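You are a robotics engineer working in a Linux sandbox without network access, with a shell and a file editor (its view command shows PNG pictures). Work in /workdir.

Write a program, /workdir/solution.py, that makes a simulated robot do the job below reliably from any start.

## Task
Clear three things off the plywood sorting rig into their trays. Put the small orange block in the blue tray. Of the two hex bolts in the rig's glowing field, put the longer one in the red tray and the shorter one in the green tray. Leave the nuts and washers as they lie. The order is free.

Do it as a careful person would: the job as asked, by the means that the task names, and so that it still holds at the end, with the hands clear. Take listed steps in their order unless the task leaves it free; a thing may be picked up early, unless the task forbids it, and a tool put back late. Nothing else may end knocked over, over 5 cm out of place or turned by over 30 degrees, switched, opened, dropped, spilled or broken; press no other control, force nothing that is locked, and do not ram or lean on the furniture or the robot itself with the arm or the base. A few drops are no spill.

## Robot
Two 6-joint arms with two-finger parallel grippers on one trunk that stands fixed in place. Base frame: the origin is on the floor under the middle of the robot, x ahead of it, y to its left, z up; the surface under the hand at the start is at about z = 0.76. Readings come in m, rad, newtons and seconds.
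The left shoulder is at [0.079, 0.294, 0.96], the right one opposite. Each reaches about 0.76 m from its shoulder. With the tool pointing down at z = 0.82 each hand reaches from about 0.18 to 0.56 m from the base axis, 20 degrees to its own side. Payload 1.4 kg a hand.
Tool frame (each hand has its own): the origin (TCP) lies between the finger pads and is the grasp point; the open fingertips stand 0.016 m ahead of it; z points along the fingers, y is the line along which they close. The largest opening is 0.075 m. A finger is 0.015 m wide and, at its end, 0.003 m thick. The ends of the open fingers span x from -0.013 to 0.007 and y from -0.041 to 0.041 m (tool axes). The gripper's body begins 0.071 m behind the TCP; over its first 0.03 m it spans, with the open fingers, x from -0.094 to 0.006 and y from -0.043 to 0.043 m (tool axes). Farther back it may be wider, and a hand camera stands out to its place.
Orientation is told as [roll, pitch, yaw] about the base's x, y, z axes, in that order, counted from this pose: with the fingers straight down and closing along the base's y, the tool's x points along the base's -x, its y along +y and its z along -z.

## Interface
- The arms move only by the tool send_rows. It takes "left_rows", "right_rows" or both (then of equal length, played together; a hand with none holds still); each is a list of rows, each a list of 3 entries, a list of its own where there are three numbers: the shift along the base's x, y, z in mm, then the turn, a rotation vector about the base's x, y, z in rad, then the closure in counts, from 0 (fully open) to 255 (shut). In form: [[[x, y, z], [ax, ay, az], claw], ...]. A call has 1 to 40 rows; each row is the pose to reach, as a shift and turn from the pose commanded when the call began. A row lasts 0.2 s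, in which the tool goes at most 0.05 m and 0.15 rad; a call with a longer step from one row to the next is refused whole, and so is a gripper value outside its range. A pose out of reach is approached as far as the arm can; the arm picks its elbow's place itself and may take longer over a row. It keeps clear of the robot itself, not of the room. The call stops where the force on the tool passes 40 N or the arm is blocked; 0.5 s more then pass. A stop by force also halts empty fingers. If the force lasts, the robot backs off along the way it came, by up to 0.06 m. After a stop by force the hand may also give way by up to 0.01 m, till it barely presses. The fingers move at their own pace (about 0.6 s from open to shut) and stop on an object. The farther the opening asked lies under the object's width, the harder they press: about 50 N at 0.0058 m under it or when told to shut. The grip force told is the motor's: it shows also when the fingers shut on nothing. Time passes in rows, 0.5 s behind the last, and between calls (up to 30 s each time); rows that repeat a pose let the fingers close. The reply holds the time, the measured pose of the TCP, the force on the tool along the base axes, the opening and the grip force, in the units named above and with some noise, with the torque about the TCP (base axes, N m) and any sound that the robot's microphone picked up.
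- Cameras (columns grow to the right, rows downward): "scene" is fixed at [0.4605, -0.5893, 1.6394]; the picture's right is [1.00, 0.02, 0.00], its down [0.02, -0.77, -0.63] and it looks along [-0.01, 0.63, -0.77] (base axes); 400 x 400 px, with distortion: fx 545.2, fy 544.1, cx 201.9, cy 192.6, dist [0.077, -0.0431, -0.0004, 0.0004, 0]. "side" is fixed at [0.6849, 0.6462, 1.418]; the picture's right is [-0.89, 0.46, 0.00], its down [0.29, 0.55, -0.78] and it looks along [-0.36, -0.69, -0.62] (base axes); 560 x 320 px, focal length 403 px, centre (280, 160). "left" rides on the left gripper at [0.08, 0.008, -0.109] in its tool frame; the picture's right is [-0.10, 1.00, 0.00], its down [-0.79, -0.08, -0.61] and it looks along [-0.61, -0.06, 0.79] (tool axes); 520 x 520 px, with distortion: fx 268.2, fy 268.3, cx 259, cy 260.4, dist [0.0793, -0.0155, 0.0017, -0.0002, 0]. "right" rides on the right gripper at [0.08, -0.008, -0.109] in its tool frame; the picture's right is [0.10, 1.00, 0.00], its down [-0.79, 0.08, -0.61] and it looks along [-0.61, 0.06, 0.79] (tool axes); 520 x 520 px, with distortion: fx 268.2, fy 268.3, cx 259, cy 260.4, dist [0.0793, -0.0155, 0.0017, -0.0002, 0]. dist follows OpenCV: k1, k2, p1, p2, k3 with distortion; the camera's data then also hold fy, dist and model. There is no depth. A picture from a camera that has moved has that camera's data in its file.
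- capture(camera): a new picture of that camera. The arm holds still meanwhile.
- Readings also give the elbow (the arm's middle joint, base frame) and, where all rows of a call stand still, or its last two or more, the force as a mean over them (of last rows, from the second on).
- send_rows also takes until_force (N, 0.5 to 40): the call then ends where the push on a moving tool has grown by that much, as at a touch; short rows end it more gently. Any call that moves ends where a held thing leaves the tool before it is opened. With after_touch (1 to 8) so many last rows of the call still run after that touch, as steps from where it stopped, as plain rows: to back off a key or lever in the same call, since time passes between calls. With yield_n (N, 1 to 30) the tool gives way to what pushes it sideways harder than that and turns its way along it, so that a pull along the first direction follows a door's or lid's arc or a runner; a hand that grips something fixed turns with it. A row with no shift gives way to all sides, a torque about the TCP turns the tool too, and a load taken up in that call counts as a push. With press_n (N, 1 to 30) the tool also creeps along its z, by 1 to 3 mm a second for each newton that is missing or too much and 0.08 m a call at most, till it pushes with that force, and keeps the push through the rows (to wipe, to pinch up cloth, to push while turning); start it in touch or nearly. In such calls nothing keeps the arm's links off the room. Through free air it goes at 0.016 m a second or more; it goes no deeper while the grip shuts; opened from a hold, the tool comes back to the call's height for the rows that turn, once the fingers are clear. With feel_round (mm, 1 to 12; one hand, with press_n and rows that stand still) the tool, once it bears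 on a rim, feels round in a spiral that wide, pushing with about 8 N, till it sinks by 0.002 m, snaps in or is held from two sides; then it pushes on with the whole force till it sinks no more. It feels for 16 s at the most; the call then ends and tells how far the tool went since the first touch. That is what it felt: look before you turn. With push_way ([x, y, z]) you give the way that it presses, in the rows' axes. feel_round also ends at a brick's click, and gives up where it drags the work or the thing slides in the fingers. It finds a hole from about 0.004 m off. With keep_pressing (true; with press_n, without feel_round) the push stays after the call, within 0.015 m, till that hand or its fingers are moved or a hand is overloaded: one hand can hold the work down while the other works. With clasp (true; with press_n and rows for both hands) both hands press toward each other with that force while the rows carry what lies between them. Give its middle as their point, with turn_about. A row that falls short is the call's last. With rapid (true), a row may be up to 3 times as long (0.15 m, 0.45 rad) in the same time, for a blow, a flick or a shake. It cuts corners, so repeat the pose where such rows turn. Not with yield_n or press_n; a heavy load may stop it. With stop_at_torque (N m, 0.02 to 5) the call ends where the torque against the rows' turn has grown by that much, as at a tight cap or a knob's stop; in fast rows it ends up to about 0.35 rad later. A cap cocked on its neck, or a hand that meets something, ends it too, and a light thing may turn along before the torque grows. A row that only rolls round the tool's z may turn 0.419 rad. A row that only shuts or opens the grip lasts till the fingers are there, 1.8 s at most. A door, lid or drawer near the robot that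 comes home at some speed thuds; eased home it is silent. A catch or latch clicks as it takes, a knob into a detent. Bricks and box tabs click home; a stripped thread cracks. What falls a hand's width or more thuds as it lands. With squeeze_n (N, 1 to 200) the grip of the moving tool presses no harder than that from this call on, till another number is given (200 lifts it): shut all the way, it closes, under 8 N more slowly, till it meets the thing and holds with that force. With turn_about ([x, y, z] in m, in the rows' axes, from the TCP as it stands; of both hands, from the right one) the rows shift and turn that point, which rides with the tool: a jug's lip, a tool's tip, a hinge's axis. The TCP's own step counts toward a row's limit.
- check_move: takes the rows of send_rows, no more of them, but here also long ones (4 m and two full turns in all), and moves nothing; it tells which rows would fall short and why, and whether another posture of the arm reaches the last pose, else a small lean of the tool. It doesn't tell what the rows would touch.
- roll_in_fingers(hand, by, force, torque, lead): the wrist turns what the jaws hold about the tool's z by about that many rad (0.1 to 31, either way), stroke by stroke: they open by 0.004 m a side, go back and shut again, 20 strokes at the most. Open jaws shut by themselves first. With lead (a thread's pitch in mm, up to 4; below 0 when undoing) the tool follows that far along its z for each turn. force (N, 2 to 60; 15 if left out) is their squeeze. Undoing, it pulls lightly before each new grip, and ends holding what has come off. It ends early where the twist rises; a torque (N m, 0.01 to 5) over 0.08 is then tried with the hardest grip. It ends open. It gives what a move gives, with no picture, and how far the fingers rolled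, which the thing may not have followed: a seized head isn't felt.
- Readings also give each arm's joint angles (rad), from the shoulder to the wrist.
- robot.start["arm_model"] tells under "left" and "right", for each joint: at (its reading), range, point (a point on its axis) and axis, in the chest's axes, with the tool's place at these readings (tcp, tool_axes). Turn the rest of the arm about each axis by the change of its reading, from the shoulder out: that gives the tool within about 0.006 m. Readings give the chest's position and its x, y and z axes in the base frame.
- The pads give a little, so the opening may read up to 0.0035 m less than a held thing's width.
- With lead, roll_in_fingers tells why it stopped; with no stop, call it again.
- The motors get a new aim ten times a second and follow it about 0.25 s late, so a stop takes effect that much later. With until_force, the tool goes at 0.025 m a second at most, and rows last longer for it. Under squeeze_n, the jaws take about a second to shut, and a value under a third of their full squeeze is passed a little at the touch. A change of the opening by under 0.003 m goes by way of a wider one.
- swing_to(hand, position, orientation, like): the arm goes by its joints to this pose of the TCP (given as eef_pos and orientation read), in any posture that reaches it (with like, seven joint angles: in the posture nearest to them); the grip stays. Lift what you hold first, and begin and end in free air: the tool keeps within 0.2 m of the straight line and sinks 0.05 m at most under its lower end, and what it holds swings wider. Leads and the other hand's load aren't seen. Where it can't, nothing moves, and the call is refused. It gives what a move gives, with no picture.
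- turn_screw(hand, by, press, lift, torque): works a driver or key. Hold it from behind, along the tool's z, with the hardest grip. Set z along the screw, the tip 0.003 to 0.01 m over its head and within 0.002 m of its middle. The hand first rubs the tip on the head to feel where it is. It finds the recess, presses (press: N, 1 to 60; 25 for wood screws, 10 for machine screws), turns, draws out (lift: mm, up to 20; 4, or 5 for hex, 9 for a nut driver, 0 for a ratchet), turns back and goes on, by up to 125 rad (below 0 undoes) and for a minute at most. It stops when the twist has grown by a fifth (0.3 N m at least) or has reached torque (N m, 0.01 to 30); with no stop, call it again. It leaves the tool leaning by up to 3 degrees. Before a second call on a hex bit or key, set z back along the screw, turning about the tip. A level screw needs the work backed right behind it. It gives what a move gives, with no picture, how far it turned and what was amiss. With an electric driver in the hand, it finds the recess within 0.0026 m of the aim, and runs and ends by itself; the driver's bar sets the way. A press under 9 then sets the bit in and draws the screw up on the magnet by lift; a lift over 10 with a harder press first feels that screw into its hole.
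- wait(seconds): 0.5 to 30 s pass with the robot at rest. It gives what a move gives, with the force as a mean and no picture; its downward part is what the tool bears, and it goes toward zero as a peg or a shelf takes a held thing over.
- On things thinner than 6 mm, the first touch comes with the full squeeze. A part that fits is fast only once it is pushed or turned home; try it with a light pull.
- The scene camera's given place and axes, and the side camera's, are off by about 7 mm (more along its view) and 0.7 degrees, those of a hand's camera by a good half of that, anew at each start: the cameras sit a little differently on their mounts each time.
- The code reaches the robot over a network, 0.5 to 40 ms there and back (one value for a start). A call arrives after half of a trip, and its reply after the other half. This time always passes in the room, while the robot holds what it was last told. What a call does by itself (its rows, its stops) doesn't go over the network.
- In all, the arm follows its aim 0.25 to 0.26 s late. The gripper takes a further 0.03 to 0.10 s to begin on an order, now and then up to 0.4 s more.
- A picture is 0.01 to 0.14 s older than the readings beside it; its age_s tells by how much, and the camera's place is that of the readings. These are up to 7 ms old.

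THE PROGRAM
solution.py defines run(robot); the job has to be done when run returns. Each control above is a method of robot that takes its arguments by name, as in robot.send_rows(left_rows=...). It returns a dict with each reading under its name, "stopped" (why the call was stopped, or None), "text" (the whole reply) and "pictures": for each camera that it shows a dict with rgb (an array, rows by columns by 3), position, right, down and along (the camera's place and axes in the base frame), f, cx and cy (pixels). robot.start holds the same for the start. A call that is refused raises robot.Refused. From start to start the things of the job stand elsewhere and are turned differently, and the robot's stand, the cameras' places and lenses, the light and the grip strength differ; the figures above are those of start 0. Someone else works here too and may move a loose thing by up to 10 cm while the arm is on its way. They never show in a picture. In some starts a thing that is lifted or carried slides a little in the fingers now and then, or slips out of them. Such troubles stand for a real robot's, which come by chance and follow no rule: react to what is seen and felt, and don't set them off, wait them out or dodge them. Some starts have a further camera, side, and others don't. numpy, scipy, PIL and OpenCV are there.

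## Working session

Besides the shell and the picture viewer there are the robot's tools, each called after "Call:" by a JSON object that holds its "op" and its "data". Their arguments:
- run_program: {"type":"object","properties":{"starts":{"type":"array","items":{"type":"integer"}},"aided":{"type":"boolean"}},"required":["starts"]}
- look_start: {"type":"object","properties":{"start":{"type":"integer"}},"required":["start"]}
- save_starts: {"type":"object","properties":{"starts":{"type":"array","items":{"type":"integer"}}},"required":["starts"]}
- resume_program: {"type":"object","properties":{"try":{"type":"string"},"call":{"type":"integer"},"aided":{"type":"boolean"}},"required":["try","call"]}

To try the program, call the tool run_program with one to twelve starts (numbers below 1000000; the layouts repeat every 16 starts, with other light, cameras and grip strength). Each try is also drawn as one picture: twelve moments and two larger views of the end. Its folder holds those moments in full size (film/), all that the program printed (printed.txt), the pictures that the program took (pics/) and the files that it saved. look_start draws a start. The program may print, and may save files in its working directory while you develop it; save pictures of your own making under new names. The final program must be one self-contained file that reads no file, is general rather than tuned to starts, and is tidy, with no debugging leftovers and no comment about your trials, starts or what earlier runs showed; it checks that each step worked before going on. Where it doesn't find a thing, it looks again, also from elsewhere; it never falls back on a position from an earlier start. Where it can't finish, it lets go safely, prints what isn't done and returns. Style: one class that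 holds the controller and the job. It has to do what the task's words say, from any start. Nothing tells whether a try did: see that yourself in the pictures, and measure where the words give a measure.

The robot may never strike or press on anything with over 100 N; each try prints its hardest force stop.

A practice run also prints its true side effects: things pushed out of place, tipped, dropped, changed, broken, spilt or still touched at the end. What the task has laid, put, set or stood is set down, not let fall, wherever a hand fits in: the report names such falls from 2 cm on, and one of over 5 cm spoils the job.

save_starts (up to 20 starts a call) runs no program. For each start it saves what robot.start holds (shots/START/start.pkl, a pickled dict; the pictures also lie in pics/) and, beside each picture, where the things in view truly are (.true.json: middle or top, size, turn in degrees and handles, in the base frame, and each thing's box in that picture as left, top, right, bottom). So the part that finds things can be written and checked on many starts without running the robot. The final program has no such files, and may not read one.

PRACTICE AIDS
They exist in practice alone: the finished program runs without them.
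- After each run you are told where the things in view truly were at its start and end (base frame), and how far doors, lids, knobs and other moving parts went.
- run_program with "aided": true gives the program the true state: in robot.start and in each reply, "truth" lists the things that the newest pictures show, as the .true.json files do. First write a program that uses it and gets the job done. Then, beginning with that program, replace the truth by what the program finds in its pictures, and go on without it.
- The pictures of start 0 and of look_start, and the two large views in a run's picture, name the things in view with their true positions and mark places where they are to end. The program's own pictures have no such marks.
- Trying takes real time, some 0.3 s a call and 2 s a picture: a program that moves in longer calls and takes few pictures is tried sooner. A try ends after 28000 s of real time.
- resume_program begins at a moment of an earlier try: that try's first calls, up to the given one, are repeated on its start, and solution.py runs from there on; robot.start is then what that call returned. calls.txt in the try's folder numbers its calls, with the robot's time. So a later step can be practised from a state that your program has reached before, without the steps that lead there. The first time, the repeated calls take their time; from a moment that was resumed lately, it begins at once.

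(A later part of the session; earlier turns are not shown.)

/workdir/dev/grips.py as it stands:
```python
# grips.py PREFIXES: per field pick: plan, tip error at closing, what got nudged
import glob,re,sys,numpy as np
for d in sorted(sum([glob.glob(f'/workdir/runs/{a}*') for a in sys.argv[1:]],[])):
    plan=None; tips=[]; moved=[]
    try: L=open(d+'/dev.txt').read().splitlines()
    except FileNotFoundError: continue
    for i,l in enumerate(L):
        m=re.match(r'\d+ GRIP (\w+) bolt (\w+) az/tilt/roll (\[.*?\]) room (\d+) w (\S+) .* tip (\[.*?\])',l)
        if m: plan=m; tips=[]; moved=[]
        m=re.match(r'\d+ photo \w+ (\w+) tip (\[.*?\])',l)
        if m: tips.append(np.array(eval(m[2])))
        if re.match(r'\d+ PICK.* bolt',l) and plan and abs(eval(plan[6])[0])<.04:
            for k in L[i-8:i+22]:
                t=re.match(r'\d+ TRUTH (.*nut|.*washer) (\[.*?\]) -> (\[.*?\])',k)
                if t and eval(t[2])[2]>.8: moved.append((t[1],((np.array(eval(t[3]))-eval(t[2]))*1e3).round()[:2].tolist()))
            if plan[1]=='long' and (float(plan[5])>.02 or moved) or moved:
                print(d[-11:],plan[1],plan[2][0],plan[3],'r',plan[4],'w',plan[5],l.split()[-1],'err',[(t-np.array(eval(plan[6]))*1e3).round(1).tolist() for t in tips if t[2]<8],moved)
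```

```bash
cd /workdir/dev; python3 grips.py 020; python3 near2.py 020; python3 setdown.py 020; wc -l src/*.py
```

```text
020_start64 long l [3.0, 50.0, 0.0] r 1 w 0.0267 0.0245 err [[0.9, 0.3, 1.0], [-0.9, 0.5, -0.2]] []
020_start65 long l [14.0, 42.0, 0.0] r 2 w 0.0269 0.0251 err [[0.4, -0.7, -0.4]] []
020_start68 long l [5.0, 52.0, 0.0] r 1 w 0.0266 0.0248 err [[0.3, -0.6, -1.0]] []
020_start69 long l [1.0, 52.0, 0.0] r 1 w 0.0267 0.0245 err [[1.0, -0.5, 1.0]] []
020_start70 long l [355.0, 42.0, 0.0] r 1 w 0.027 0.0255 err [[-0.3, 0.0, -0.9]] [('hex nut', [-1.0, 3.0])]
020_start73 long r [6.0, 42.0, 0.0] r 2 w 0.0264 0.0245 err [[0.4, 0.2, 1.1], [-1.1, -0.8, -0.5]] []
020_start86 long l [12.0, 42.0, 0.0] r 1 w 0.0268 0.0248 err [[1.1, -0.2, 0.2]] []
020_start74 84 left [140, 152, 50, 145, 187, 146] [4.0, 75.0, 206.0] []
020_start74 82 left [139, 150, 50, 144, 185, 146] [4.0, 75.0, 208.0] []
020_start74 80 left [137, 149, 51, 143, 184, 146] [3.0, 74.0, 210.0] []
020_start74 78 left [130, 140, 51, 139, 180, 147] [3.0, 75.0, 219.0] []
020_start94 60 left [134, 150, 53, 138, 187, 149] [1.0, 68.0, 210.0] []
020_start74 76 left [120, 130, 54, 134, 176, 150] [0.0, 76.0, 232.0] []
020_start94 58 left [133, 150, 54, 138, 186, 150] [0.0, 67.0, 210.0] []
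020_start94 56 left [132, 149, 54, 138, 187, 150] [-0.0, 68.0, 212.0] []
020_start94 54 left [124, 140, 55, 134, 182, 151] [-1.0, 69.0, 221.0] []
020_start94 52 left [123, 138, 56, 133, 182, 152] [-2.0, 69.0, 224.0] []
020_start73 47 right [57, 101, 177, 107, 186, 255] [-15.0, -99.0, 293.0] []
020_start74 74 left [111, 120, 57, 130, 173, 153] [-3.0, 76.0, 245.0] []
020_start86 43 left [59, 154, 194, 135, 230, 242] [-90.0, -66.0, 296.0] []
020_start94 50 left [108, 123, 59, 126, 176, 156] [-5.0, 70.0, 242.0] []
020_start86 48 left [60, 134, 139, 113, 208, 201] [-51.0, -27.0, 266.0] []
020_start65 50 left [60, 136, 147, 112, 209, 205] [-52.0, -37.0, 266.0] []
020_start94 43 left [62, 156, 197, 136, 232, 244] [-91.0, -69.0, 295.0] []
020_start74 69 left [99, 90, 62, 126, 155, 153] [-8.0, 90.0, 285.0] []
020_start74 72 left [96, 104, 63, 127, 171, 160] [-9.0, 76.0, 267.0] []
020_start68 123 left [63, 150, 141, 154, 234, 229] [-83.0, 29.0, 288.0] []
020_start70 45 left [64, 157, 196, 133, 229, 241] [-89.0, -70.0, 289.0] []
020_start70 50 left [64, 146, 136, 136, 227, 214] [-65.0, -2.0, 266.0] []
020_start94 76 left [91, 89, 65, 127, 168, 163] [-11.0, 84.0, 290.0] []
020_start86 86 left [66, 146, 153, 133, 227, 214] [-64.0, -34.0, 264.0] []
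020_start94 48 left [92, 107, 66, 124, 175, 163] [-12.0, 71.0, 266.0] []
020_start74 99 left [67, 150, 181, 100, 196, 214] [-69.0, -69.0, 267.0] []
020_start73 52 right [69, 143, 121, 119, 215, 221] [-61.0, 26.0, 264.0] []
020_start65 78 left [70, 152, 159, 141, 236, 222] [-70.0, -35.0, 262.0] []
020_start65 73 left [87, 91, 70, 128, 172, 168] [-16.0, 81.0, 292.0] []
020_start65 14 right [70, 138, 212, 145, 221, 294] [-58.0, -116.0, 301.0] []
380 [np.int64(0), np.int64(0), np.int64(8), np.int64(15), np.int64(22), np.int64(29)]
leaning:
020_start64 block 29 tilt 42.0 want [5.0, -4.0, 2.0] left [1.0, -1.0, -3.0] offz [-3, -3, -2] [0, 0, 0]
020_start64 long  60 tilt 42.0 want [1.0, -1.0, -1.0] left [-0.0, -1.0, -1.0] offz [2, 1, 1] [0, 0, 0]
020_start64 short 88 tilt 26.0 want [3.0, 1.0, -1.0] left [2.0, -1.0, -1.0] offz [-1, 1, 1] [1, 0, 0]
020_start65 block 29 tilt 34.0 want [-1.0, 3.0, 6.0] left [-0.0, 3.0, 1.0] offz [-3, -6, -6] [0, 0, 0]
020_start65 long  62 tilt 34.0 want [6.0, 2.0, 1.0] left [4.0, -0.0, 1.0] offz [1, -1, -1] [0, 1, 0]
020_start65 short 90 tilt 18.0 want [-0.0, -2.0, 0.0] left [1.0, -2.0, 0.0] offz [0, 1, 0] [0, 0, 0]
020_start68 block 29 tilt 38.0 want [4.0, -4.0, 3.0] left [3.0, -2.0, -0.0] offz [-4, -2, -3] [0, 0, 0]
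020_start68 long  105 tilt 54.0 want [-3.0, -1.0, 2.0] left [-3.0, -0.0, 1.0] offz [-2, -2, -2] [1, 0, 0]
020_start68 short 140 tilt 38.0 want [5.0, 2.0, 0.0] left [2.0, -1.0, 0.0] offz [1, -1, 0] [0, 1, 0]
020_start69 block 27 tilt 38.0 want [2.0, -5.0, 1.0] left [1.0, -3.0, -3.0] offz [-4, -2, -1] [0, 0, 0]
020_start69 long  60 tilt 46.0 want [3.0, 1.0, 4.0] left [0.0, 2.0, 3.0] offz [-4, -3, -4] [0, 0, 0]
020_start69 short 90 tilt 38.0 want [1.0, 1.0, -1.0] left [-2.0, 0.0, -1.0] offz [0, 2, 1] [0, 0, 0]
020_start70 block 29 tilt 50.0 want [3.0, -0.0, 6.0] left [3.0, -1.0, -2.0] offz [-5, -5, -6] [0, 0, 0]
020_start70 long  62 tilt 34.0 want [1.0, -0.0, 2.0] left [0.0, 1.0, 2.0] offz [-3, -2, -2] [0, 1, 0]
020_start70 short 96 tilt 18.0 want [1.0, -1.0, -3.0] left [-1.0, -1.0, -3.0] offz [1, 3, 3] [0, 0, 0]
020_start73 block 36 tilt 30.0 want [2.0, 3.0, 5.0] left [4.0, 0.0, 1.0] offz [-3, -5, -5] [0, 0, 0]
020_start73 long  66 tilt 34.0 want [5.0, 3.0, -5.0] left [5.0, 3.0, -5.0] offz [5, 5, 5] [0, 0, 0]
020_start73 short 94 tilt 26.0 want [-0.0, -2.0, -2.0] left [-1.0, -1.0, -2.0] offz [1, 3, 2] [1, 0, 0]
020_start74 block 56 tilt 30.0 want [1.0, 8.0, -1.0] left [-2.0, 2.0, -1.0] offz [2, 1, 1] [1, 0, 0]
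020_start74 long  88 tilt 22.0 want [2.0, 1.0, 3.0] left [0.0, 1.0, 1.0] offz [-4, -3, -3] [0, 0, 0]
020_start74 short 116 tilt 18.0 want [4.0, 0.0, 1.0] left [3.0, -1.0, 1.0] offz [0, -1, -1] [0, 1, 0]
020_start86 block 27 tilt 46.0 want [5.0, 0.0, 6.0] left [3.0, 2.0, -1.0] offz [-5, -6, -6] [0, 0, 0]
020_start86 long  60 tilt 34.0 want [4.0, -2.0, 2.0] left [5.0, -1.0, 2.0] offz [-2, -2, -2] [0, 1, 0]
020_start86 short 98 tilt 18.0 want [4.0, 1.0, -2.0] left [1.0, 0.0, -2.0] offz [2, 2, 2] [0, 0, 0]
020_start94 block 27 tilt 50.0 want [1.0, -7.0, 21.0] left [-5.0, -2.0, 11.0] offz [-14, -21, -21] [0, 0, 0]
020_start94 long  65 tilt 50.0 want [3.0, -1.0, 3.0] left [1.0, -3.0, -2.0] offz [-4, -4, -3] [0, 0, 0]
020_start94 short 93 tilt 18.0 want [2.0, -0.0, -1.0] left [0.0, -1.0, -1.0] offz [1, 1, 1] [0, 0, 0]
  318 src/a_geometry.py
  162 src/b_calib.py
  261 src/c_things.py
  801 src/d_control.py
 1542 total
```

```bash
cd /workdir/dev; cat brief.sh; ls /workdir | head -50; ls /workdir/tries 2>/dev/null | tail -12; cat mk.sh; cat practice.py
```

```text
#!/bin/bash
# brief.sh RUNPREFIX : unusual lines of each run
for d in /workdir/runs/$1*; do echo "== $(basename $d) $(tail -1 $d/dev.txt | cut -d' ' -f1) calls"; 
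awk '/TRUTH/ || /STOPPED/ || /NOTE/ || /MOVED/ || /FAILED/ || /NOT IN/ || /ASIDE/ || /Error/ || (/SURVEY/ && $1>15) || /RELEASE.*NO PLAN/ {print}' $d/dev.txt | cut -c1-${2:-150} | head -${3:-14}; grep -h -i -e slipped -e Stopped $d/printed.txt; done
dev
pics
runs
shots
solution.py
start0
view
#!/bin/bash
# mk.sh [final]
cd /workdir/dev
if [ "$1" = final ]; then cat src/[a-d]_*.py > ../solution.py; else cat src/[a-d]_*.py practice.py > ../solution.py; fi
python3 -c "import ast;ast.parse(open('/workdir/solution.py').read())" && wc -l ../solution.py


# ======================= practice only =======================
import pickle, time, traceback, re
NAMES={'long bolt':'long hex bolt','short bolt':'short hex bolt','block':'small orange block','red':'red reject tray','green':'green pass tray','blue':'blue goods tray'}
class Tap:
    def __init__(s, robot):
        s.robot=robot; s.start=robot.start; s.Refused=robot.Refused; s.log=[('start',{},robot.start)]; s.truth={}; s.n=0; s.see(robot.start); s.job=None
    def see(s,r):
        seen=set()
        for t in r.get('truth',[]) or []:
            if t['name']=='large washer' and 'centre' in t and t['centre'][2]>.8: t=dict(t,name='field large washer')
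            o=s.truth.get(t['name'])
            if o and 'centre' in t and 'size' in t and np.linalg.norm(np.subtract(t['centre'],o['centre']))>.0025 and not any(a.load and NAMES[a.load.name]==t['name'] for a in s.job.arms):
                say(s.n,'TRUTH',t['name'],o['centre'],'->',t['centre'],'yaw',o.get('yaw'),t.get('yaw'),'tilt',t.get('tilt'))
            s.truth[t['name']]=t
    def __getattr__(s,n):
        def f(**k):
            r=getattr(s.robot,n)(**k); s.n+=1; s.log.append((n,dict(k),r)); s.see(r)
            if r.get('stopped'): say(s.n,'STOPPED',n,r['stopped'])
            for key in r:
                if not re.match(r'(left_|right_|chest|time_s|truth|text|stopped|pictures|taken|.* joints allow)',key): say(s.n,'NOTE',key,r[key])
            return r
        return f
OUT=open('dev.txt','w')
def say(*a):
    print(*[np.round(x,4).tolist() if isinstance(x,np.ndarray) else round(float(x),4) if isinstance(x,float) else x for x in a],file=OUT,flush=True)
import os
FAULTS={}
FAULT=dict(FAULTS.get(int(re.findall(r'start(\d+)',os.getcwd())[-1]) if 'start' in os.getcwd() else -1,{}))
class Logged(Sorter):
    def travel(s,arm,goal):
        if arm.load and 'slip '+arm.load.name in FAULT:
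            f=FAULT.pop('slip '+arm.load.name)
            if f: Sorter.travel(s,arm,arm.joints+(goal-arm.joints)*f)
            say(s.robot.n,'ASIDE injected slip',arm.load.name,s.tip(arm)); s.set_fingers(arm,.045); s.set_fingers(arm,0.); return False
        return Sorter.travel(s,arm,goal)
    def find(s,name):
        arm=Sorter.find(s,name)
        if arm and 'move '+name in FAULT:
            d=FAULT.pop('move '+name); t=s.things[name]; t.place=t.place+np.r_[d,0,0]; s.remember(t); say(s.robot.n,'ASIDE injected stale place',name,d)
        return arm
    def photograph(s,arm):
        before=apply(s.tool_pose(arm),TIP); v=Sorter.photograph(s,arm); tip=apply(s.tool_pose(arm),TIP)
        say(s.robot.n,'photo',arm.name,v.anchored,'tip',(tip*1e3).round(1),'corr',((tip-before)*1e3).round(1))
        s.robot.log.append(('view',{},dict(arm=arm.name,pose=v.pose,seen=np.packbits(v.seen),anchored=v.anchored,truth=dict(s.robot.truth),origin=s.origin,n=s.robot.n)))
        return v
    def drive(s,arm,path,pace=.03):
        ok=Sorter.drive(s,arm,path,pace)
        say(s.robot.n,'drive',arm.name,len(path),'tipmiss',((apply(s.tool_pose(arm),TIP)-apply(s.tool_pose(arm,path[-1]),TIP))*1e3).round(1),'w',s.width(arm),'F',s.reading[arm.name+'_contact_force'],'low',-round(1e3*needed_lift(s.ground(),apply(s.tool_pose(arm,np.array(path)),s.body(arm)),0).max()),'clear',round(1e3*s.clearance(arm,np.array(path),apply(s.tool_pose(arm,np.array(path)),s.body(arm))).min()))
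        return ok
    def err(s,t):
        T=s.robot.truth.get(NAMES.get(t.name))
        if not T: return ''
        P=np.concatenate(placed(t.shape,t.place)); X=np.concatenate(t.shape)[:,0]; c=placed([np.array([[(X.min()+X.max())/2,0,0]])],t.place)[0][0]
        return 'err %s'%((c-(np.array(T['centre'])-s.origin))[:2]*1e3).round().tolist()
    def sightings(s,name,views,middle,reach,q):
        f=Sorter.sightings(s,name,views,middle,reach,q)
        if not (name in TRAY_SIZES and reach==.22): say(s.robot.n,'  sight',name,len(views),'; '.join(f'{t.name} {np.round(t.place[:3],3).tolist()} h{np.degrees(t.place[3]):.0f} q{t.quality:.2f} s{t.shown:.1f} {s.err(t)}' for t in f[:4]))
        return f
    def follow(s,name,view,plan):
        p=plan.pose[:3,3].copy(); t=s.things[name]; r=rate(close_ups([view],name,middle_of(t)),t,t.place); ok=Sorter.follow(s,name,view,plan)
        say(s.robot.n,'  follow' if ok else 'MOVED',name,f'shown {r.shown:.2f} in {r.inside:.2f}',((plan.pose[:3,3]-p)*1e3).round(1)); return ok
    def tell(s,what,arm,plan,t):
        if plan is None: say(s.robot.n,what,arm.name,'NO PLAN'); return
        say(s.robot.n,what,arm.name,'az/tilt/roll',(Rotation.from_matrix(plan.pose[:3,:3]@FINGERS_DOWN).as_euler('ZYZ',degrees=True)+[180,0,180]).round()%360,'room',plan.room,'w',getattr(plan,'width',0),getattr(plan,'opening',0),'elbow',plan.joints[2],'tip',apply(plan.pose,TIP),round(time.time()-t,1),'s')
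    def plan_grip(s,arm,name):
        t=time.time(); p=Sorter.plan_grip(s,arm,name); s.tell('GRIP '+name,arm,p,t); return p
    def plan_release(s,arm,*a):
        t=time.time(); p=Sorter.plan_release(s,arm,*a); s.tell('RELEASE',arm,p,t); return p
    def pick(s,arm,name,plan):
        ok=Sorter.pick(s,arm,name,plan); say(s.robot.n,'PICKED' if ok else 'PICK FAILED',name,s.width(arm)); return ok
    def lies_in_tray(s,name):
        ok=Sorter.lies_in_tray(s,name); say(s.robot.n,'IN TRAY' if ok else 'NOT IN TRAY',name); return ok
    def survey(s):
        say(s.robot.n,'SURVEY'); Sorter.survey(s)
    def put_aside(s,arm):
        if arm.load: say(s.robot.n,'ASIDE',arm.load.name)
        Sorter.put_aside(s,arm)
def run(robot):
    tap=Tap(robot); job=tap.job=Logged(tap); job.origin=np.array([.6801,.0924,.82])
    for n,p in (('long hex bolt',[.665,.1]),('small orange block',[.652,-.118])):
        if n in tap.truth: job.origin[:2]=[.6801,.0924]+np.round((np.array(tap.truth[n]['centre'][:2])-p)/.05)*.05
    try: job.run()
    except Exception: say(traceback.format_exc()); raise
    finally: pickle.dump(tap.log,open('log.pkl','wb'))
```

```bash
cd /workdir/dev; cat src/d_control.py
```

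```text
# ---------------------------------------------------------------- the controller and the job

class Sorter:
    """Both arms, what is known of the rig and the things, and the steps of the job."""

    def __init__(self, robot):
        self.robot = robot
        self.reading = dict(robot.start)
        self.arms = [self.make_arm('left', 0), self.make_arm('right', 1)]
        # Each arm's joint offsets and shift, then the rig's place and heading in the base frame.
        self.state = np.r_[np.zeros(18), 0.6, 0.0, RIG_LEVEL, 0.0]
        self.spread = block_diag(*map(error_spread, self.arms),
                                 np.diag([0.04, 0.04, 0.003, 0.06]) ** 2)
        self.fixed = fixed_ground()
        self.things = {}
        self.litter = {}
        self.last_seen = {name: np.zeros(3) for name in BOLT_LENGTHS}
        self.misses = []
        self.alarms = []
        self.done = set()

    # ---- what the readings tell

    def make_arm(self, name, number):
        model, side = self.reading['arm_model'][name], 1 - 2 * number
        used = [i for i, (low, high) in enumerate(model['range']) if high > low]
        chest = frame(np.array(self.reading['chest axes']).T, self.reading['chest position'])
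        points = apply(chest, np.array(model['point'])[used])
        axes = unit(np.array(model['axis'])[used] @ chest[:3, :3].T)
        twists = np.zeros((6, 4, 4))
        for twist, point, axis in zip(twists, points, axes):
            twist[:3, :3] = np.cross(np.eye(3), axis)
            twist[:3, 3] = -twist[:3, :3] @ point
        tool_turn = squared_up(np.array(model['tool_axes']).T)
        mirror = np.array([1, side, 1])
        camera_turn = squared_up(CAMERA_AXES * mirror[:, None] * [side, 1, 1])
        low, high = np.array(model['range'])[used].T + [[0.08], [-0.08]]
        high[BASE], low[ELBOW] = MOST_INWARD_TURN, LEAST_ELBOW_BEND
        low[WRIST_YAW], high[WRIST_YAW] = 0.45, np.pi - 0.45
        arm = Record(name=name, side=side, used=used, share=slice(9 * number, 9 * number + 6),
                     shift=slice(9 * number + 6, 9 * number + 9), barred=[],
                     zero=np.array(model['at'])[used], twists=twists, low=low, high=high,
                     tool=chest @ frame(tool_turn, model['tcp']), shoulder=points[0],
                     mount=frame(camera_turn, CAMERA_PLACE * mirror),
                     lag=np.array([FRICTION_LAG, -FRICTION_LAG]), opening=FULL_OPENING, load=None,
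                     anchored=False, steady=False, handicap=0, views=[])
        arm.joints = arm.aim = self.read_joints(arm)
        home = frame(tool_axes(15 * side, 0), arm.shoulder + [0.2, 0.13 * side, 0.08])
        arm.home = inverse(arm, home, arm.zero, low, high)[0]
        return arm

    def read_pose(self, arm):
        axes = Rotation.from_euler('xyz', self.reading[arm.name + '_orientation']).as_matrix()
        return frame(axes @ FINGERS_DOWN, self.reading[arm.name + '_eef_pos'])

    def read_joints(self, arm):
        """The coarse joint readings, refined by the reading of the tool's pose."""
        told = np.array(self.reading[arm.name + '_joint angles'])[arm.used]
        probes = difference(forward(arm, told + 1e-5 * np.eye(7, 6, -1)), self.read_pose(arm))
        probes /= np.repeat([1.5e-4, 7e-4], 3)
        slope = (probes[1:] - probes[0]) / 1e-5
        return told - np.linalg.solve(slope @ slope.T + np.eye(6) / 8e-4 ** 2, slope @ probes[0])

    def width(self, arm):
        return self.reading[arm.name + '_width']

    def note(self, arm, reply):
        """Take in the readings after a move; the joint offsets grow less sure with it."""
        self.reading.update(reply)
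        before, arm.joints = arm.joints, self.read_joints(arm)
        drift = min(0.0008 + 0.005 * np.linalg.norm(arm.joints - before), 0.004)
        self.spread[arm.share, arm.share] += np.eye(6) * drift ** 2
        if arm.load and self.width(arm) < 0.004:
            print(f'The {arm.load.name} slipped out of the {arm.name} hand.')
            self.last_seen[arm.load.name], arm.load = self.tip(arm), None

    def rig_pose(self, state=None):
        state = self.state if state is None else state
        return frame(turn([0.0, 0.0, state[-1]]), state[-4:-1])

    def tool_pose(self, arm, joints=None, state=None):
        """Where the tool truly is, in the rig frame, when the joints read so."""
        joints = arm.joints if joints is None else joints
        state = self.state if state is None else state
        true_pose = frame(origin=state[arm.shift]) @ forward(arm, joints + state[arm.share])
        return np.linalg.inv(self.rig_pose(state)) @ true_pose

    def tip(self, arm):
        return apply(self.tool_pose(arm), TIP)

    def solve(self, arm, poses, seed=None, held=()):
        """Joint readings for true poses and the miss of each; held joints stay as in the seed."""
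        seed = np.array([0.0, 0.6, 1.3, 0.7, np.pi / 2, 0.0]) if seed is None else seed
        offsets, is_held = self.state[arm.share], np.isin(range(6), held)
        low, high = np.where(is_held, seed, arm.low), np.where(is_held, seed, arm.high)
        poses = frame(origin=-self.state[arm.shift]) @ self.rig_pose() @ poses
        joints, miss = inverse(arm, poses, seed + offsets, low + offsets, high + offsets)
        return joints - offsets, miss

    def clearance(self, arm, joints, points):
        """How far the wrist and these points of the hand keep from the lamp and its stand."""
        straight = joints.copy()
        straight[:, WRIST_YAW:] = STRAIGHT_WRIST - self.state[arm.share][WRIST_YAW:]
        wrist = apply(self.tool_pose(arm, straight), WRIST_MOTORS)
        return np.minimum(gap(points, LAMP), gap(wrist, LAMP) - WRIST_RADIUS)

    def intrudes(self, arm, joints, points, margin):
        in_trunk = gap(apply(self.rig_pose(), points), TRUNK) == 0
        return in_trunk | (self.clearance(arm, joints, points) < margin)

    def reachable(self, arm, poses):
        """Joints for the poses, and which of them reach theirs in a posture that has not failed."""
        joints, miss = self.solve(arm, poses)
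        fresh = [np.abs(joints - barred).max(1) > 0.12 for barred in arm.barred]
        return joints, np.all([miss < 0.0003, *fresh], axis=0)

    def bearing(self, arm, point):
        way = point - apply(np.linalg.inv(self.rig_pose()), arm.shoulder)
        return np.degrees(np.arctan2(way[1], way[0]))

    # ---- moving

    def floor(self):
        """Heights of the table, the rig and the trays."""
        floor = self.fixed.copy()
        for name in TRAY_SIZES.keys() & self.things.keys():
            size, place = np.array(TRAY_SIZES[name]), self.things[name].place
            paint(floor, placed(box_shape(size), place)[0], TABLE + size[2] + 0.002)
            paint(floor, placed(box_shape(size - 2 * TRAY_WALL), place)[0], TRAY_FLOOR)
        return np.maximum(floor, self.fixed)

    def ground(self, without=None, litter_height=NUT_HEIGHT):
        """Heights of all that is known to stand about."""
        ground = self.floor()
        loose = [part for name, thing in self.things.items() if name in GOALS and name != without
                 for part in placed(thing.shape, thing.place)]
        for part in loose:
            paint(ground, part, part[:, 2].max())
        for points in self.litter.values():
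            np.maximum.at(ground, cells(points), points[:, 2] + litter_height)
        return ground

    def body(self, arm):
        """Points on the hand and on what it holds."""
        if arm.load is None:
            return hand_points(arm.opening)
        return np.concatenate([hand_points(self.width(arm)), arm.load.points])

    def play(self, arm, aims, pace=0.03, **options):
        """Command these joints in turn; False if the robot stopped short."""
        rows = []
        for start, end in zip([arm.aim] + aims, aims):
            poses = forward(arm, np.linspace(start, end, 9))
            steps = np.linalg.norm(difference(poses[1:], poses[:-1]).reshape(-1, 2, 3), axis=2)
            count = int((8 * steps / [pace, 4 * pace]).max()) + 1
            rows += list(np.linspace(start, end, count + 1)[1:])
        closure = int(round(255 * (1 - arm.opening / FULL_OPENING)))
        for first in range(0, len(rows), 40):
            chunk = np.array(rows[first:first + 40])
            moves = difference(forward(arm, chunk), forward(arm, arm.aim))
            options[arm.name + '_rows'] = [[(1000 * move[:3]).tolist(), move[3:].tolist(), closure]
                                           for move in moves]
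            reply = self.robot.send_rows(**options)
            self.note(arm, reply)
            arm.aim = chunk[-1]
            astray = [hand for hand in self.arms
                      if f'{hand.name} hand out of reach' in reply['text']]
            if reply['stopped'] or astray:
                for hand in astray or [arm]:
                    self.take_hold_of_aim(hand)
                return False
        return True

    def take_hold_of_aim(self, arm):
        """Make the commanded pose a known one again: the pose where the arm stands."""
        arm.aim = arm.joints
        pose = forward(arm, arm.aim)
        angles = Rotation.from_matrix(pose[:3, :3] @ FINGERS_DOWN).as_euler('xyz')
        with suppress(self.robot.Refused):
            self.note(arm, self.robot.swing_to(hand=arm.name, position=pose[:3, 3].tolist(),
                                               orientation=angles.tolist(),
                                               like=list(self.reading[arm.name + '_joint angles'])))

    def drive(self, arm, path, pace=0.03):
        """Take the joints along a path, aiming ahead by what friction holds each of them back."""
        path = np.array([arm.joints, *path])
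        steps, rest = np.diff(path, axis=0), arm.lag.mean(0)
        leads = rest + np.clip(steps / 0.001, -1, 1) * (arm.lag[0] - rest)
        aims = [path[0] + leads[0], *(path[1:] + leads)]
        if not self.play(arm, aims + [aims[-1]] * 2 + [path[-1] + rest], pace):
            return False
        miss = np.linalg.norm(self.tip(arm) - apply(self.tool_pose(arm, path[-1]), TIP))
        if miss > 0.016:
            self.take_hold_of_aim(arm)
            return False
        if len(steps) == 1 and miss < 0.008:
            for lag, sign in zip(arm.lag, (1, -1)):
                learnt = lag + 0.3 * (path[-1] - arm.joints) * (sign * steps[0] > 0.004)
                lag[:] = sign * np.clip(sign * learnt, 0.4 * FRICTION_LAG, 1.6 * FRICTION_LAG)
        return True

    def travel(self, arm, goal):
        """Go to these joints, over the things on the way and back round the lamp."""
        ends = self.tool_pose(arm, np.array([arm.joints, goal]))
        way = difference(ends[1], ends[0])
        count = int(max(np.linalg.norm(way[:3]) / 0.022, np.linalg.norm(way[3:]) / 0.09)) + 2
        line, points = np.linspace(arm.joints, goal, count), self.body(arm)
        poses, ground = self.tool_pose(arm, line), self.ground()
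        margin = 0.018 if arm.load else 0.022
        for _ in range(5):
            poses = raised(poses, roof(needed_lift(ground, apply(poses, points), margin).clip(0)))
            line = self.solve(arm, poses, line)[0]
            retreat = (margin - self.clearance(arm, line, apply(poses, points))).clip(0)
            if retreat.max() < 0.003:
                break
            poses = frame(origin=np.outer(roof(retreat), [-1.3, 0.0, 0.0])) @ poses
        arrived = self.drive(arm, [*line, goal], 0.025 if arm.load else 0.035)
        if not arrived:
            arm.barred.append(goal)
        return arrived

    def nudge(self, arm, pose):
        """A short, exact move. Base and elbow, which are the least exact, rest if they can."""
        joints, miss = self.solve(arm, pose, arm.joints, held=(BASE, ELBOW))
        if miss > 0.002:
            joints, miss = self.solve(arm, pose, arm.joints)
        return miss < 0.012 and self.drive(arm, [joints], 0.012)

    def set_fingers(self, arm, opening, **options):
        arm.opening = opening
        return self.play(arm, [arm.aim] * 3, **options)

    def parked(self, arm):
        return np.abs(arm.joints - arm.home).max() < 0.1

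    def park(self, arm):
        if not self.parked(arm):
            self.travel(arm, arm.home)

    def make_way_for(self, arm):
        for other in self.arms:
            if other is not arm:
                self.park(other)

    # ---- looking

    def fixed_views(self):
        views = []
        for name in ('scene', 'side'):
            if name in self.robot.start['pictures']:
                picture = self.robot.capture(camera=name)['pictures'][name]
                axes = np.array([picture['right'], picture['down'], picture['along']]).T
                pose = frame(squared_up(axes), picture['position'])
                views.append(make_view(picture, np.linalg.inv(self.rig_pose()) @ pose))
        return views

    def photograph(self, arm):
        """A hand camera's view; its 'jump' tells how far it has corrected the fingertips' place."""
        view = make_view(self.robot.capture(camera=arm.name)['pictures'][arm.name], None)
        parts = finger_points(self.width(arm)) + ([arm.load.points] if arm.load else [])
        view.seen &= ~grown(silhouette(view.seen.shape, view.lens, arm.mount, parts), 4)
        view.seen[int(view.lens[1, 2] + 0.28 * view.lens[1, 1]):] = False
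        tip, wider = self.tip(arm), self.spread.copy()
        wider[arm.share, arm.share] += np.eye(6) * np.radians(1.5) ** 2
        view.anchored = (self.calibrate(arm, view, self.spread, 3)
                         or self.calibrate(arm, view, wider, 5))
        view.pose, view.jump = self.tool_pose(arm) @ arm.mount, np.linalg.norm(self.tip(arm) - tip)
        if view.anchored:
            arm.steady = view.jump < 2 * LARGEST_JUMP
        return view

    def calibrate(self, arm, view, prior, least_edges):
        """Correct the arm's errors and the rig's place by the edges of the lit fields."""
        def camera(state):
            return self.tool_pose(arm, state=state) @ arm.mount

        def pixels_of(points):
            return lambda state: project(view.lens, camera(state), points)

        def in_sight(points, pose):
            inside = seen_at(Record(lens=view.lens, pose=pose), view.seen, points[None])[0] > 0.99
            return inside & ~hidden(self.fixed, points, pose[:3, 3])

        def measure(pixels, normals, reach):
            return edge_offsets(brightness, glow_edge, pixels, normals, reach)

        guess, brightness = self.state, glow(view).min(2)
        middle = np.array([project(view.lens, camera(guess + nudge), np.array([0.03, 0.0, 0.0]))
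                           for nudge in 1e-5 * np.eye(len(guess) + 1, len(guess), -1)])
        slope = (middle[1:] - middle[0]) / 1e-5
        doubt = int(min(3 * np.sqrt(np.trace(slope.T @ prior @ slope)), 160))
        if not (-40 < middle[0]).all() or (middle[0] > np.array(view.seen.shape[::-1]) + 40).any():
< truncated lines 295-488 >
...h to show also that the hand hangs lower than it seems to.
        """
        thing = self.things[name]
        patches = close_ups([view], name, middle_of(thing))
        now = rate(patches, thing, thing.place)
        if now.shown < 0.55:
            return True
        if in_field(thing.place):
            return view.anchored and now.inside > 0.5
        now = settle(patches, thing, thing.place, any_height=name in TRAY_SIZES)
        ahead = unit((thing.place[:3] - view.pose[:3, 3]) * [1, 1, 0])
        shift = now.place[:3] - thing.place[:3]
        shift -= ahead * np.clip(shift @ ahead, -0.009, 0.009)
        if now.inside < 0.4 or np.linalg.norm(shift[:2]) > 0.014 or abs(shift[2]) > 0.022:
            return False
        shift[2] = max(shift[2], 0.0)
        thing.place = thing.place + np.r_[shift, 0.0]
        plan.pose = frame(origin=shift) @ plan.pose
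        return True

    def alarmed(self, name):
        """A low view misses a thing: heed that, unless it was found again at this very place."""
        self.alarms.append(middle_of(self.things[name]))
        return not near(self.alarms[-1], self.alarms[:-1], 0.008)

    def lies_in_tray(self, name):
        """Whether a fresh look shows the thing in its tray."""
        colour = GOALS[name]
        arm = self.find(colour)
        for _ in range(3 if arm else 0):
            tray = self.things[colour]
            for thing in self.sightings(name, arm.views, tray.place[:3], 0.09, 0.6):
                if in_tray(tray, middle_of(thing)):
                    thing.name = name
                    self.remember(thing)
                    return True
            if not self.inspect(arm, colour, tray.place[:3], arm.views):
                break
        return False

    # ---- planning

    def choose(self, arm, poses, merit, tips, opening, ground, enough):
        """The reachable pose with the best merit and room round the tips; or None.

        tips gives the points of each pose that go down among the things.
        """
        joints, reached = self.reachable(arm, poses)
        usable = np.flatnonzero(reached)
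        upper = hand_points(opening)
        upper = upper[upper[:, 2] < -0.02]
        points = apply(poses[usable], upper)
        too_low = needed_lift(ground, points, 0.007) > 0
        usable = usable[~too_low & ~self.intrudes(arm, joints[usable], points, 0.008)]
        if not len(usable):
            return None
        above = self.solve(arm, raised(poses[usable], APPROACH), joints[usable], held=ELBOW)[0]
        headroom = self.clearance(arm, above, apply(self.tool_pose(arm, above), upper))
        room = side_room(ground, np.array([apply(poses[i], tips(i)) for i in usable]), enough)
        bend = joints[usable, ELBOW]
        stretch = 12 * (0.72 - bend).clip(0) + 2 * (1.0 - bend).clip(0)
        roominess = np.where(room < 0, -100, 4 * np.log1p(room.clip(0))) + 0.6 * room
        merit = merit[usable] + roominess - stretch - 150 * (0.022 - headroom).clip(0)
        best = merit.argmax()
        if room[best] < 0:
            return None
        return Record(pose=poses[usable[best]], joints=joints[usable[best]], index=usable[best],
                      room=room[best])

    def least_tilt(self, arm, point):
        """The least tilt with which an arm reaches a point; 90 if it does not."""
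        tilts = np.arange(0, 58, 2)
        axes = tool_axes(self.bearing(arm, point), tilts)
        joints, miss = self.solve(arm, frame(axes, point - axes @ TIP))
        return min(tilts[(miss < 0.0003) & (joints[:, ELBOW] > 0.6)], default=90)

    def goal_tilt(self, arm, name):
        tray = self.things.get(GOALS.get(name))
        return self.least_tilt(arm, tray.place[:3] + [0.0, 0.0, 0.008]) if tray else 0

    def arm_for(self, name, point):
        """The arm with a load, else the best one to look at a point and to take the thing there."""
        def effort(arm):
            tilt = self.least_tilt(arm, point)
            distance = np.linalg.norm(apply(self.rig_pose(), point) - arm.shoulder)
            cost = tilt + 100 * (tilt == 90) + 10 * distance
            if name not in GOALS.keys() & self.things.keys():
                return cost + 60 * self.parked(arm)
            goal, plan = self.goal_tilt(arm, name), self.plan_grip(arm, name)
            return (cost + 2 * self.parked(arm) + 0.1 * goal + 25 * (goal > 43) + 40 * (goal == 90)
                    + arm.handicap + (3e4 * plan.cramped if plan else 300))

        return next((arm for arm in self.arms if arm.load), None) or min(self.arms, key=effort)

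    def plan_grip(self, arm, name):
        """Where and how to close the fingers on a thing; or None.

        The block is to stay upright, so it is taken with the tilt that its tray will need.
        """
        thing, block = self.things[name], name == 'block'
        crowded, bearing, options = in_field(thing.place), self.bearing(arm, thing.place[:3]), []
        least_tilt = self.goal_tilt(arm, name)
        least_tilt = min(least_tilt, 44) if block and least_tilt < 90 else 0
        spares = [0.003] if crowded else [0.004, 0.011]
        for grip in grips(thing):
            heading = bearing + (grip.heading - bearing + 90) % 180 - 90
            slants = np.linspace(-grip.play, grip.play, 11)
            slants = slants if crowded else np.r_[slants, -45, -32, 32, 45]
            for slant, tilt, spare in zip(*grid(slants, np.arange(10, 58, 2.0), spares)):
                axes = tool_axes(heading + slant, tilt)
                span = grip.points @ axes[:, 1]
                aside = (span.max() + span.min()) / 2 - grip.middle @ axes[:, 1]
                middle = grip.middle + aside * axes[:, 1] + grip.beyond * np.cross(axes[:, 1], UP)
                depth = (middle[2] - thing.place[2] - grip.tip_height) / (-axes[2, 0] - axes[2, 2])
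                options.append(Record(
                    pose=frame(axes, middle - axes @ (TIP - [depth, 0.0, depth])),
                    width=np.ptp(span), opening=np.ptp(span) + 2 * spare,
                    merit=grip.merit - grip.strictness * abs(slant) - 20 * (abs(slant) > grip.play)
                    - 0.04 * abs(tilt - 30) - 0.3 * max(least_tilt - tilt, 0) + 700 * spare))
        tip = finger_points(0.0)[0]
        tip = tip[tip[:, 2] > -0.02]

        def tips(i):
            finger = np.concatenate([tip + [0, half, 0] for half in (options[i].opening / 2,
                                                                     options[i].width / 2 + 0.001)])
            return np.concatenate([finger, finger * [1, -1, 1]])

        poses, merits, openings = (np.array([getattr(option, key) for option in options])
                                   for key in ('pose', 'merit', 'opening'))
        for litter_height in (NUT_HEIGHT, 0.004, 0.001):
            plan = self.choose(arm, poses, merits, tips, np.median(openings),
                               self.ground(name, litter_height), 4 if crowded else 10)
            if plan:
                plan.width, plan.opening = options[plan.index].width, openings[plan.index]
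                plan.narrowest = 0.016 if block else plan.width - 0.006 if crowded else 0.005
                plan.cramped = NUT_HEIGHT - litter_height
                return plan
        return None

    def plan_release(self, arm, spots, merits):
        """A pose that sets what the hand holds down on the best of these spots; or None."""
        load, block = arm.load, arm.load.name == 'block'
        spot, swing, tilt, roll = grid(range(len(spots)), range(-40, 41, 20), range(2, 60, 4),
                                       [0] if block else [-45, -25, 0, 25, 45])
        axes = tool_axes(self.bearing(arm, spots.mean(0)) + swing, tilt, roll)
        lean = angle_to(axes @ load.up, UP)
        merit = merits[spot] - (0.5 if block else 0.1) * lean - 0.02 * abs(swing) - 0.08 * abs(roll)
        usable = lean < (22 if block else 50)
        spot, axes, merit = spot[usable], axes[usable], merit[usable]
        fingers = np.concatenate(finger_points(self.width(arm) + 0.012))
        tips = np.concatenate([fingers[fingers[:, 2] > -0.02], load.points])
        origins = spots[spot] - axes @ load.points.mean(0)
        origins[:, 2] = spots[spot, 2] + 0.003 - (axes[:, 2] @ tips.T).min(1)
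        return self.choose(arm, frame(axes, origins), merit, lambda i: tips,
                           self.width(arm) + 0.012, self.ground(), 18)

    def tray_spots(self, colour):
        x, y = grid(*(np.linspace(-1, 1, 1 + 2 * int(side / 0.04)) * (side / 2 - 0.026)
                      for side in TRAY_SIZES[colour][:2]))
        spots = placed([vectors(x, y, TRAY_FLOOR - TABLE)], self.things[colour].place)[0]
        return spots, -30 * np.hypot(x, y)

    def table_spots(self):
        """Bare places on the table; the best are far from everything and between the arms."""
        spots = self.work_area([0.26, 0.31, 0.36], np.linspace(-0.24, 0.24, 9))
        bare = (self.ground() < TABLE + 0.001).astype(np.uint8)
        room = cv2.distanceTransform(bare, cv2.DIST_L2, 3)[cells(spots)] * MAP_CELL
        place = apply(self.rig_pose(), spots)
        return spots, 200 * room.clip(0, 0.08) - 40 * abs(place[:, 1]) + 10 * place[:, 0]

    # ---- picking and placing

    def descend(self, arm, plan, heights, watched=None):
        """Come down on a pose in steps; False if that fails or the watched thing has moved.

        When a picture shows the hand far from where it seemed to be, the descent begins anew.
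        """
        self.make_way_for(arm)
        above = self.solve(arm, raised(plan.pose, heights[0]), plan.joints, held=ELBOW)[0]
        if not self.travel(arm, above):
            arm.barred.append(plan.joints)
            return False
        level = 0
        for _ in range(3 * len(heights)):
            view = self.photograph(arm)
            level = level + 1 if view.jump < LARGEST_JUMP else 0
            if level and watched and not self.follow(watched, view, plan) and self.alarmed(watched):
                break
            arrived = self.nudge(arm, raised(plan.pose, heights[level]))
            if level == len(heights) - 1 and (arrived or self.touched_down(arm, plan)):
                return True
            if not arrived:
                break
        self.rise(arm, 0.04)
        return False

    def touched_down(self, arm, plan):
        """A load that has slid in the fingers meets the floor before the hand has arrived."""
        return arm.load and np.linalg.norm(self.tip(arm) - apply(plan.pose, TIP)) < 0.035

    def rise(self, arm, height):
        return self.nudge(arm, raised(self.tool_pose(arm), height))

    def pick(self, arm, name, plan):
        thing = self.things[name]
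        self.set_fingers(arm, plan.opening)
        stops = (0.035,) if name == 'block' else (0.036, 0.022, 0.014)
        if not self.descend(arm, plan, (APPROACH, *stops, 0.0), name):
            return False
        for _ in range(3):
            if self.photograph(arm).jump > LARGEST_JUMP:
                self.rise(arm, 0.04)
                return False
            if (self.tip(arm) - apply(plan.pose, TIP))[2] < 0.001:
                break
            self.nudge(arm, plan.pose)
        self.set_fingers(arm, 0.0, squeeze_n=GRIP_FORCE)
        if not plan.narrowest < self.width(arm) < plan.width + 0.002:
            self.misses.append(middle_of(thing))
            self.set_fingers(arm, plan.opening)
            self.rise(arm, 0.03)
            return False
        points = np.concatenate([midpoints(part) for part in placed(thing.shape, thing.place)])
        arm.load = Record(name=name, points=apply(np.linalg.inv(plan.pose), points),
                          up=plan.pose[2, :3])
        del self.things[name]
        self.rise(arm, 0.025)
        return arm.load is not None

    def set_down(self, arm, plan, watched=None):
        if not self.descend(arm, plan, (0.045, 0.022, 0.0), watched) or not arm.load:
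            return False
        self.last_seen[arm.load.name], arm.load = self.tip(arm), None
        self.set_fingers(arm, self.width(arm) + 0.012)
        self.rise(arm, 0.035)
        return True

    def put_aside(self, arm):
        """Set down on the bare table whatever the hand still holds."""
        for _ in range(3):
            plan = arm.load and self.plan_release(arm, *self.table_spots())
            if plan:
                self.set_down(arm, plan)

    def carry_to_tray(self, arm):
        """If the tray is beyond this arm, the load is left on the table for the other one."""
        colour = GOALS[arm.load.name]
        for _ in range(4):
            if not (arm.load and self.find(colour) and arm.load):
                break
            plan = self.plan_release(arm, *self.tray_spots(colour))
            if plan is None or plan.room < 6 and not any(hand.handicap for hand in self.arms):
                arm.handicap += 100
                break
            if self.set_down(arm, plan, colour):
                return True
        self.put_aside(arm)
        return False

    # ---- the job

    def deliver(self, name):
        colour = GOALS[name]
        for arm in self.arms:
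            arm.handicap = 0
        for _ in range(8):
            arm = (colour in self.things or self.find(colour)) and self.find(name)
            if not arm:
                return False
            if not in_tray(self.things[colour], middle_of(self.things[name])):
                plan = self.plan_grip(arm, name)
                if not (plan and self.pick(arm, name, plan) and self.carry_to_tray(arm)):
                    continue
            if self.lies_in_tray(name):
                return True
        return False

    def sort(self):
        for arm in self.arms:
            self.find_fingers(arm)
            self.take_hold_of_aim(arm)
        self.guess_rig(self.fixed_views())
        self.anchor(self.arms[0])
        self.survey()
        for _ in range(2):
            latest = None
            for name in GOALS:
                if name not in self.done and self.deliver(name):
                    self.done.add(name)
                    latest = name
            for name in [name for name in GOALS if name in self.done and name != latest]:
                if not self.lies_in_tray(name):
                    self.done.remove(name)
            if len(self.done) == len(GOALS):
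                break

    def withdraw(self):
        for arm in self.arms:
            self.put_aside(arm)
            self.park(arm)

    def run(self):
        for step in (self.sort, self.withdraw):
            try:
                step()
            except Exception as error:
                print(f'Stopped by {type(error).__name__}: {error}')
        for name, colour in GOALS.items():
            print(f'The {name} is in the {colour} tray.' if name in self.done else
                  f'Not done: the {name} was not seen in the {colour} tray.')


def run(robot):
    Sorter(robot).run()
```

```bash
cd /workdir/dev; sed -n 290,492p src/d_control.py
```

```text
        middle = np.array([project(view.lens, camera(guess + nudge), np.array([0.03, 0.0, 0.0]))
                           for nudge in 1e-5 * np.eye(len(guess) + 1, len(guess), -1)])
        slope = (middle[1:] - middle[0]) / 1e-5
        doubt = int(min(3 * np.sqrt(np.trace(slope.T @ prior @ slope)), 160))
        if not (-40 < middle[0]).all() or (middle[0] > np.array(view.seen.shape[::-1]) + 40).any():
            return False
        for _ in range(2 if doubt > 40 else 1 if doubt > 14 else 0):
            outlines = lit_outlines(camera(guess)[:3, 3])
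            if not outlines:
                return False
            corners = [outline[:, 0] for outline in outlines]
            shape = silhouette(view.seen.shape, view.lens, camera(guess), corners)
            lit = np.pad(((brightness > 0.85) - 0.3) * view.seen, doubt).astype(np.float32)
            score = cv2.matchTemplate(lit, shape.astype(np.float32), cv2.TM_CCORR)
            marks = edge_marks(np.concatenate(outlines), 4)
            goal = project(view.lens, camera(guess), marks[:, 0]) + cv2.minMaxLoc(score)[3] - doubt
            guess = fit_edges(pixels_of(marks),
                              lambda pixels, normals, _: (((goal - pixels) * normals).sum(1), True),
                              guess, self.state, prior, (600, 600))[0]
        for reaches in ((12, 8, 5), (3, 3)):
            outlines = lit_outlines(camera(guess)[:3, 3])
            if not outlines:
                return False
            marks = edge_marks(np.concatenate(outlines), 24)
            keep = in_sight(marks[:, 0], camera(guess))
            if keep.sum() < 40:
                return False
            guess, spread, agree = fit_edges(pixels_of(marks[keep]), measure, guess, self.state,
                                             prior, reaches)
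        edges = (np.bincount(np.flatnonzero(keep)[agree] // 24, minlength=8) >= 8).sum()
        surprise = (guess - self.state) @ np.linalg.solve(prior, guess - self.state)
        if agree.mean() < 0.55 or edges < least_edges or surprise > 80:
            return False
        self.state, self.spread, arm.anchored = guess, spread, True
        return True

    def look(self, arm, point, distance=0.23, unlike=(), margin=0.03):
        """A picture of a point from as steeply above as can be, and from a new side; or None."""
        swing, tilt, roll, aside = grid((-25, 0, 25), range(0, 50, 5), range(-100, 101, 50),
                                        (-0.3, 0.0, 0.3))
        axes = tool_axes(self.bearing(arm, point) + swing, tilt, roll)
        gaze = unit(vectors(aside, -0.48, 1.0)) @ arm.mount[:3, :3].T
        gaze = np.einsum('nij,nj->ni', axes, gaze)
        eyes = point - distance * gaze
        poses = frame(axes, eyes - axes @ arm.mount[:3, 3])
        joints, reached = self.reachable(arm, poses)
        points = apply(poses, self.body(arm))
        cost = angle_to(gaze, -UP) + 4 * np.abs(joints - arm.joints).max(1) + 10 * abs(aside)
        for view in unlike:
            cost += 1.5 * (32 - angle_to(gaze, point - view.pose[:3, 3])).clip(0)
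        cost += 25 * hidden(self.floor(), point + 0.004 * UP, eyes)
        too_low = needed_lift(self.ground(), points, margin) > 0
        cost[~reached | too_low | self.intrudes(arm, joints, points, 0.6 * margin)] = np.inf
        if np.isfinite(cost.min()):
            self.make_way_for(arm)
            self.travel(arm, joints[cost.argmin()])
            return self.photograph(arm)
        return self.look(arm, point, distance + 0.05, unlike, margin) if distance < 0.45 else None

    def find_fingers(self, arm):
        """Find how the camera sits on the hand; the open fingers show it best over bare table."""
        picture = self.robot.start['pictures'].get(arm.name)
        for heading in (0, 25, -25, 50, None):
            if picture is not None:
                mount, agreement = fit_mount(make_view(picture, None), arm.mount, self.width(arm))
                if agreement > 0.8:
                    arm.mount = mount
                    return
            if heading is not None:
                self.drive(arm, [arm.home + [0, 0, 0, 0, 0, np.radians(heading)]])
                picture = self.robot.capture(camera=arm.name)['pictures'][arm.name]
        raise RuntimeError(f'the {arm.name} camera does not show its fingers')

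    def guess_rig(self, views):
        """Take the rig's rough place from the glow in these views."""
        merit, x, y, heading = max(map(find_glow, views), key=lambda entry: entry[0])
        if merit > 0.12:
            self.state[-4:-2] = apply(self.rig_pose(), np.array([x, y, 0.0]))[:2]
            self.state[-1] += heading * (merit > 0.5)

    def anchor(self, arm):
        """Let an arm measure the lit fields from well above, till a picture confirms its place."""
        earlier = []
        for aside in (0.0, 0.0, -0.15, 0.15):
            if not arm.steady:
                view = self.look(arm, np.array([0.02, aside, 0.0]), 0.36, earlier, margin=0.08)
                if view and not any(other.anchored for other in self.arms):
                    self.guess_rig([view])
                    self.calibrate(arm, view, self.spread, 5)
                earlier += [view] if view else []
        if not arm.anchored:
            raise RuntimeError(f'the {arm.name} camera does not find the glowing field')

    # ---- finding

    def sightings(self, name, views, middle, reach, least_quality):
        """What might be the thing, the likeliest first; parts known to be others are left out."""
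        def is_other(point):
            delivered = [middle_of(self.things[other]) for other in self.done - {name}]
            return near(point, delivered, 0.025) or near(point, self.litter.get('blue', []), 0.011)

        def doubt(thing):
            point = middle_of(thing)
            return (0.1 * near(point, self.misses, 0.015)
                    + 2 * np.linalg.norm((point - middle)[:2]) - thing.merit)

        floor = self.fixed if name in TRAY_SIZES else self.floor()
        found = [thing for thing in search(name, views, floor, middle, reach)
                 if thing.quality > least_quality]
        if name in COLOURS:
            return found
        return sorted((thing for thing in found if not is_other(middle_of(thing))), key=doubt)

    def remember(self, thing):
        self.things[thing.name], self.last_seen[thing.name] = thing, middle_of(thing)

    def work_area(self, x, y):
        """Points on the table, given in the base frame."""
        return apply(np.linalg.inv(self.rig_pose()), vectors(*grid(x, y), RIG_LEVEL + TABLE))

    def survey(self):
        """Note roughly where the fixed cameras show the trays and the block."""
        for arm in self.arms:
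            self.park(arm)
        views, middle = self.fixed_views(), self.work_area([0.45], [0.0])[0]
        for name in COLOURS.keys() - self.done - {arm.load.name for arm in self.arms if arm.load}:
            found = [thing for view in views
                     for thing in self.sightings(name, [view], middle, 0.42, 0.8)]
            if found:
                self.remember(max(found, key=lambda thing: thing.quality))

    def hints(self, name):
        """Places to look for a thing: where it last was, and where other views suggest it."""
        if name in self.last_seen:
            yield from [self.last_seen[name]] * 2
        if name in COLOURS:
            self.last_seen.pop(name, None)
            self.survey()
            yield from [self.last_seen[name]] if name in self.last_seen else []
        board = np.array([[-0.02, -0.2, 0.0], [0.0, 0.0, 0.0]])
        sweep = np.concatenate([board, self.work_area([0.5, 0.33], [-0.3, -0.12, 0.06, 0.24])])
        last = self.last_seen.get(name, board[0])
        for point in sorted(sweep, key=lambda point: np.linalg.norm(point - last)):
            view = self.look(self.arm_for(None, point), point, 0.28)
            found = self.sightings(name, [view], point, 0.13, 0.6) if view else []
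            places = [middle_of(thing) for thing in found if thing.name == name]
            yield from [place for place in places
                        if name in COLOURS or np.linalg.norm(place - last) < FARTHEST_ROLL][:2]

    def inspect(self, arm, name, point, unlike=()):
        """Look at a point from close by, from two sides for a small thing; note what is there."""
        point = np.r_[point[:2], min(self.fixed[cells(point)], 0.0)]
        tray, views = name in TRAY_SIZES, []
        self.anchor(arm)
        for _ in range(1 if tray else 2):
            view = self.look(arm, point, 0.25 if tray else 0.23, [*unlike, *views])
            views += [view] if view else []
        if not views:
            return None
        arm.views = views
        for colour in TRAY_SIZES.keys() - {name}:
            for thing in self.sightings(colour, views[-1:], point, 0.22, 0.9)[:1]:
                if thing.shown > 0.8:
                    self.remember(thing)
        found = {}
        for thing in self.sightings(name, views, point, 0.2 if tray else 0.12, 0.6):
            if convincing(thing):
                found.setdefault(thing.name, thing)
        for stale in (BOLT_LENGTHS if name in BOLT_LENGTHS else {name} & GOALS.keys()):
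            if stale not in self.done:
                self.things.pop(stale, None)
        for thing in found.values():
            self.remember(thing)
        if name in found and (tray or name != 'block' and in_field(found[name].place)):
            self.litter[name if tray else 'field'] = find_litter(
                views, self.floor(), found[name], [] if tray else found.values())
        return found.get(name)

    def find(self, name):
        """Measure a thing with the camera of the arm that is to work there; that arm, or None."""
        for point in self.hints(name):
            arm = self.arm_for(name, point)
            for looks_left in (2, 1, 0):
                thing = self.inspect(arm, name, point)
                if thing is None:
                    break
                centred = np.linalg.norm((middle_of(thing) - point)[:2]) < 0.05
                point = middle_of(thing)
                best = self.arm_for(name, point) if name in GOALS else arm
                if centred and best is arm and arm.steady or not looks_left:
                    return arm
                arm = best
        return None

    def follow(self, name, view, plan):
        """Shift a plan by a view from the way down; False if the thing has left its place.

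        Seen so low, the distance of a thing is far less sure than its place to the side.
        A tray is large enough to show also that the hand hangs lower than it seems to.
        """
        thing = self.things[name]
        patches = close_ups([view], name, middle_of(thing))
        now = rate(patches, thing, thing.place)
```

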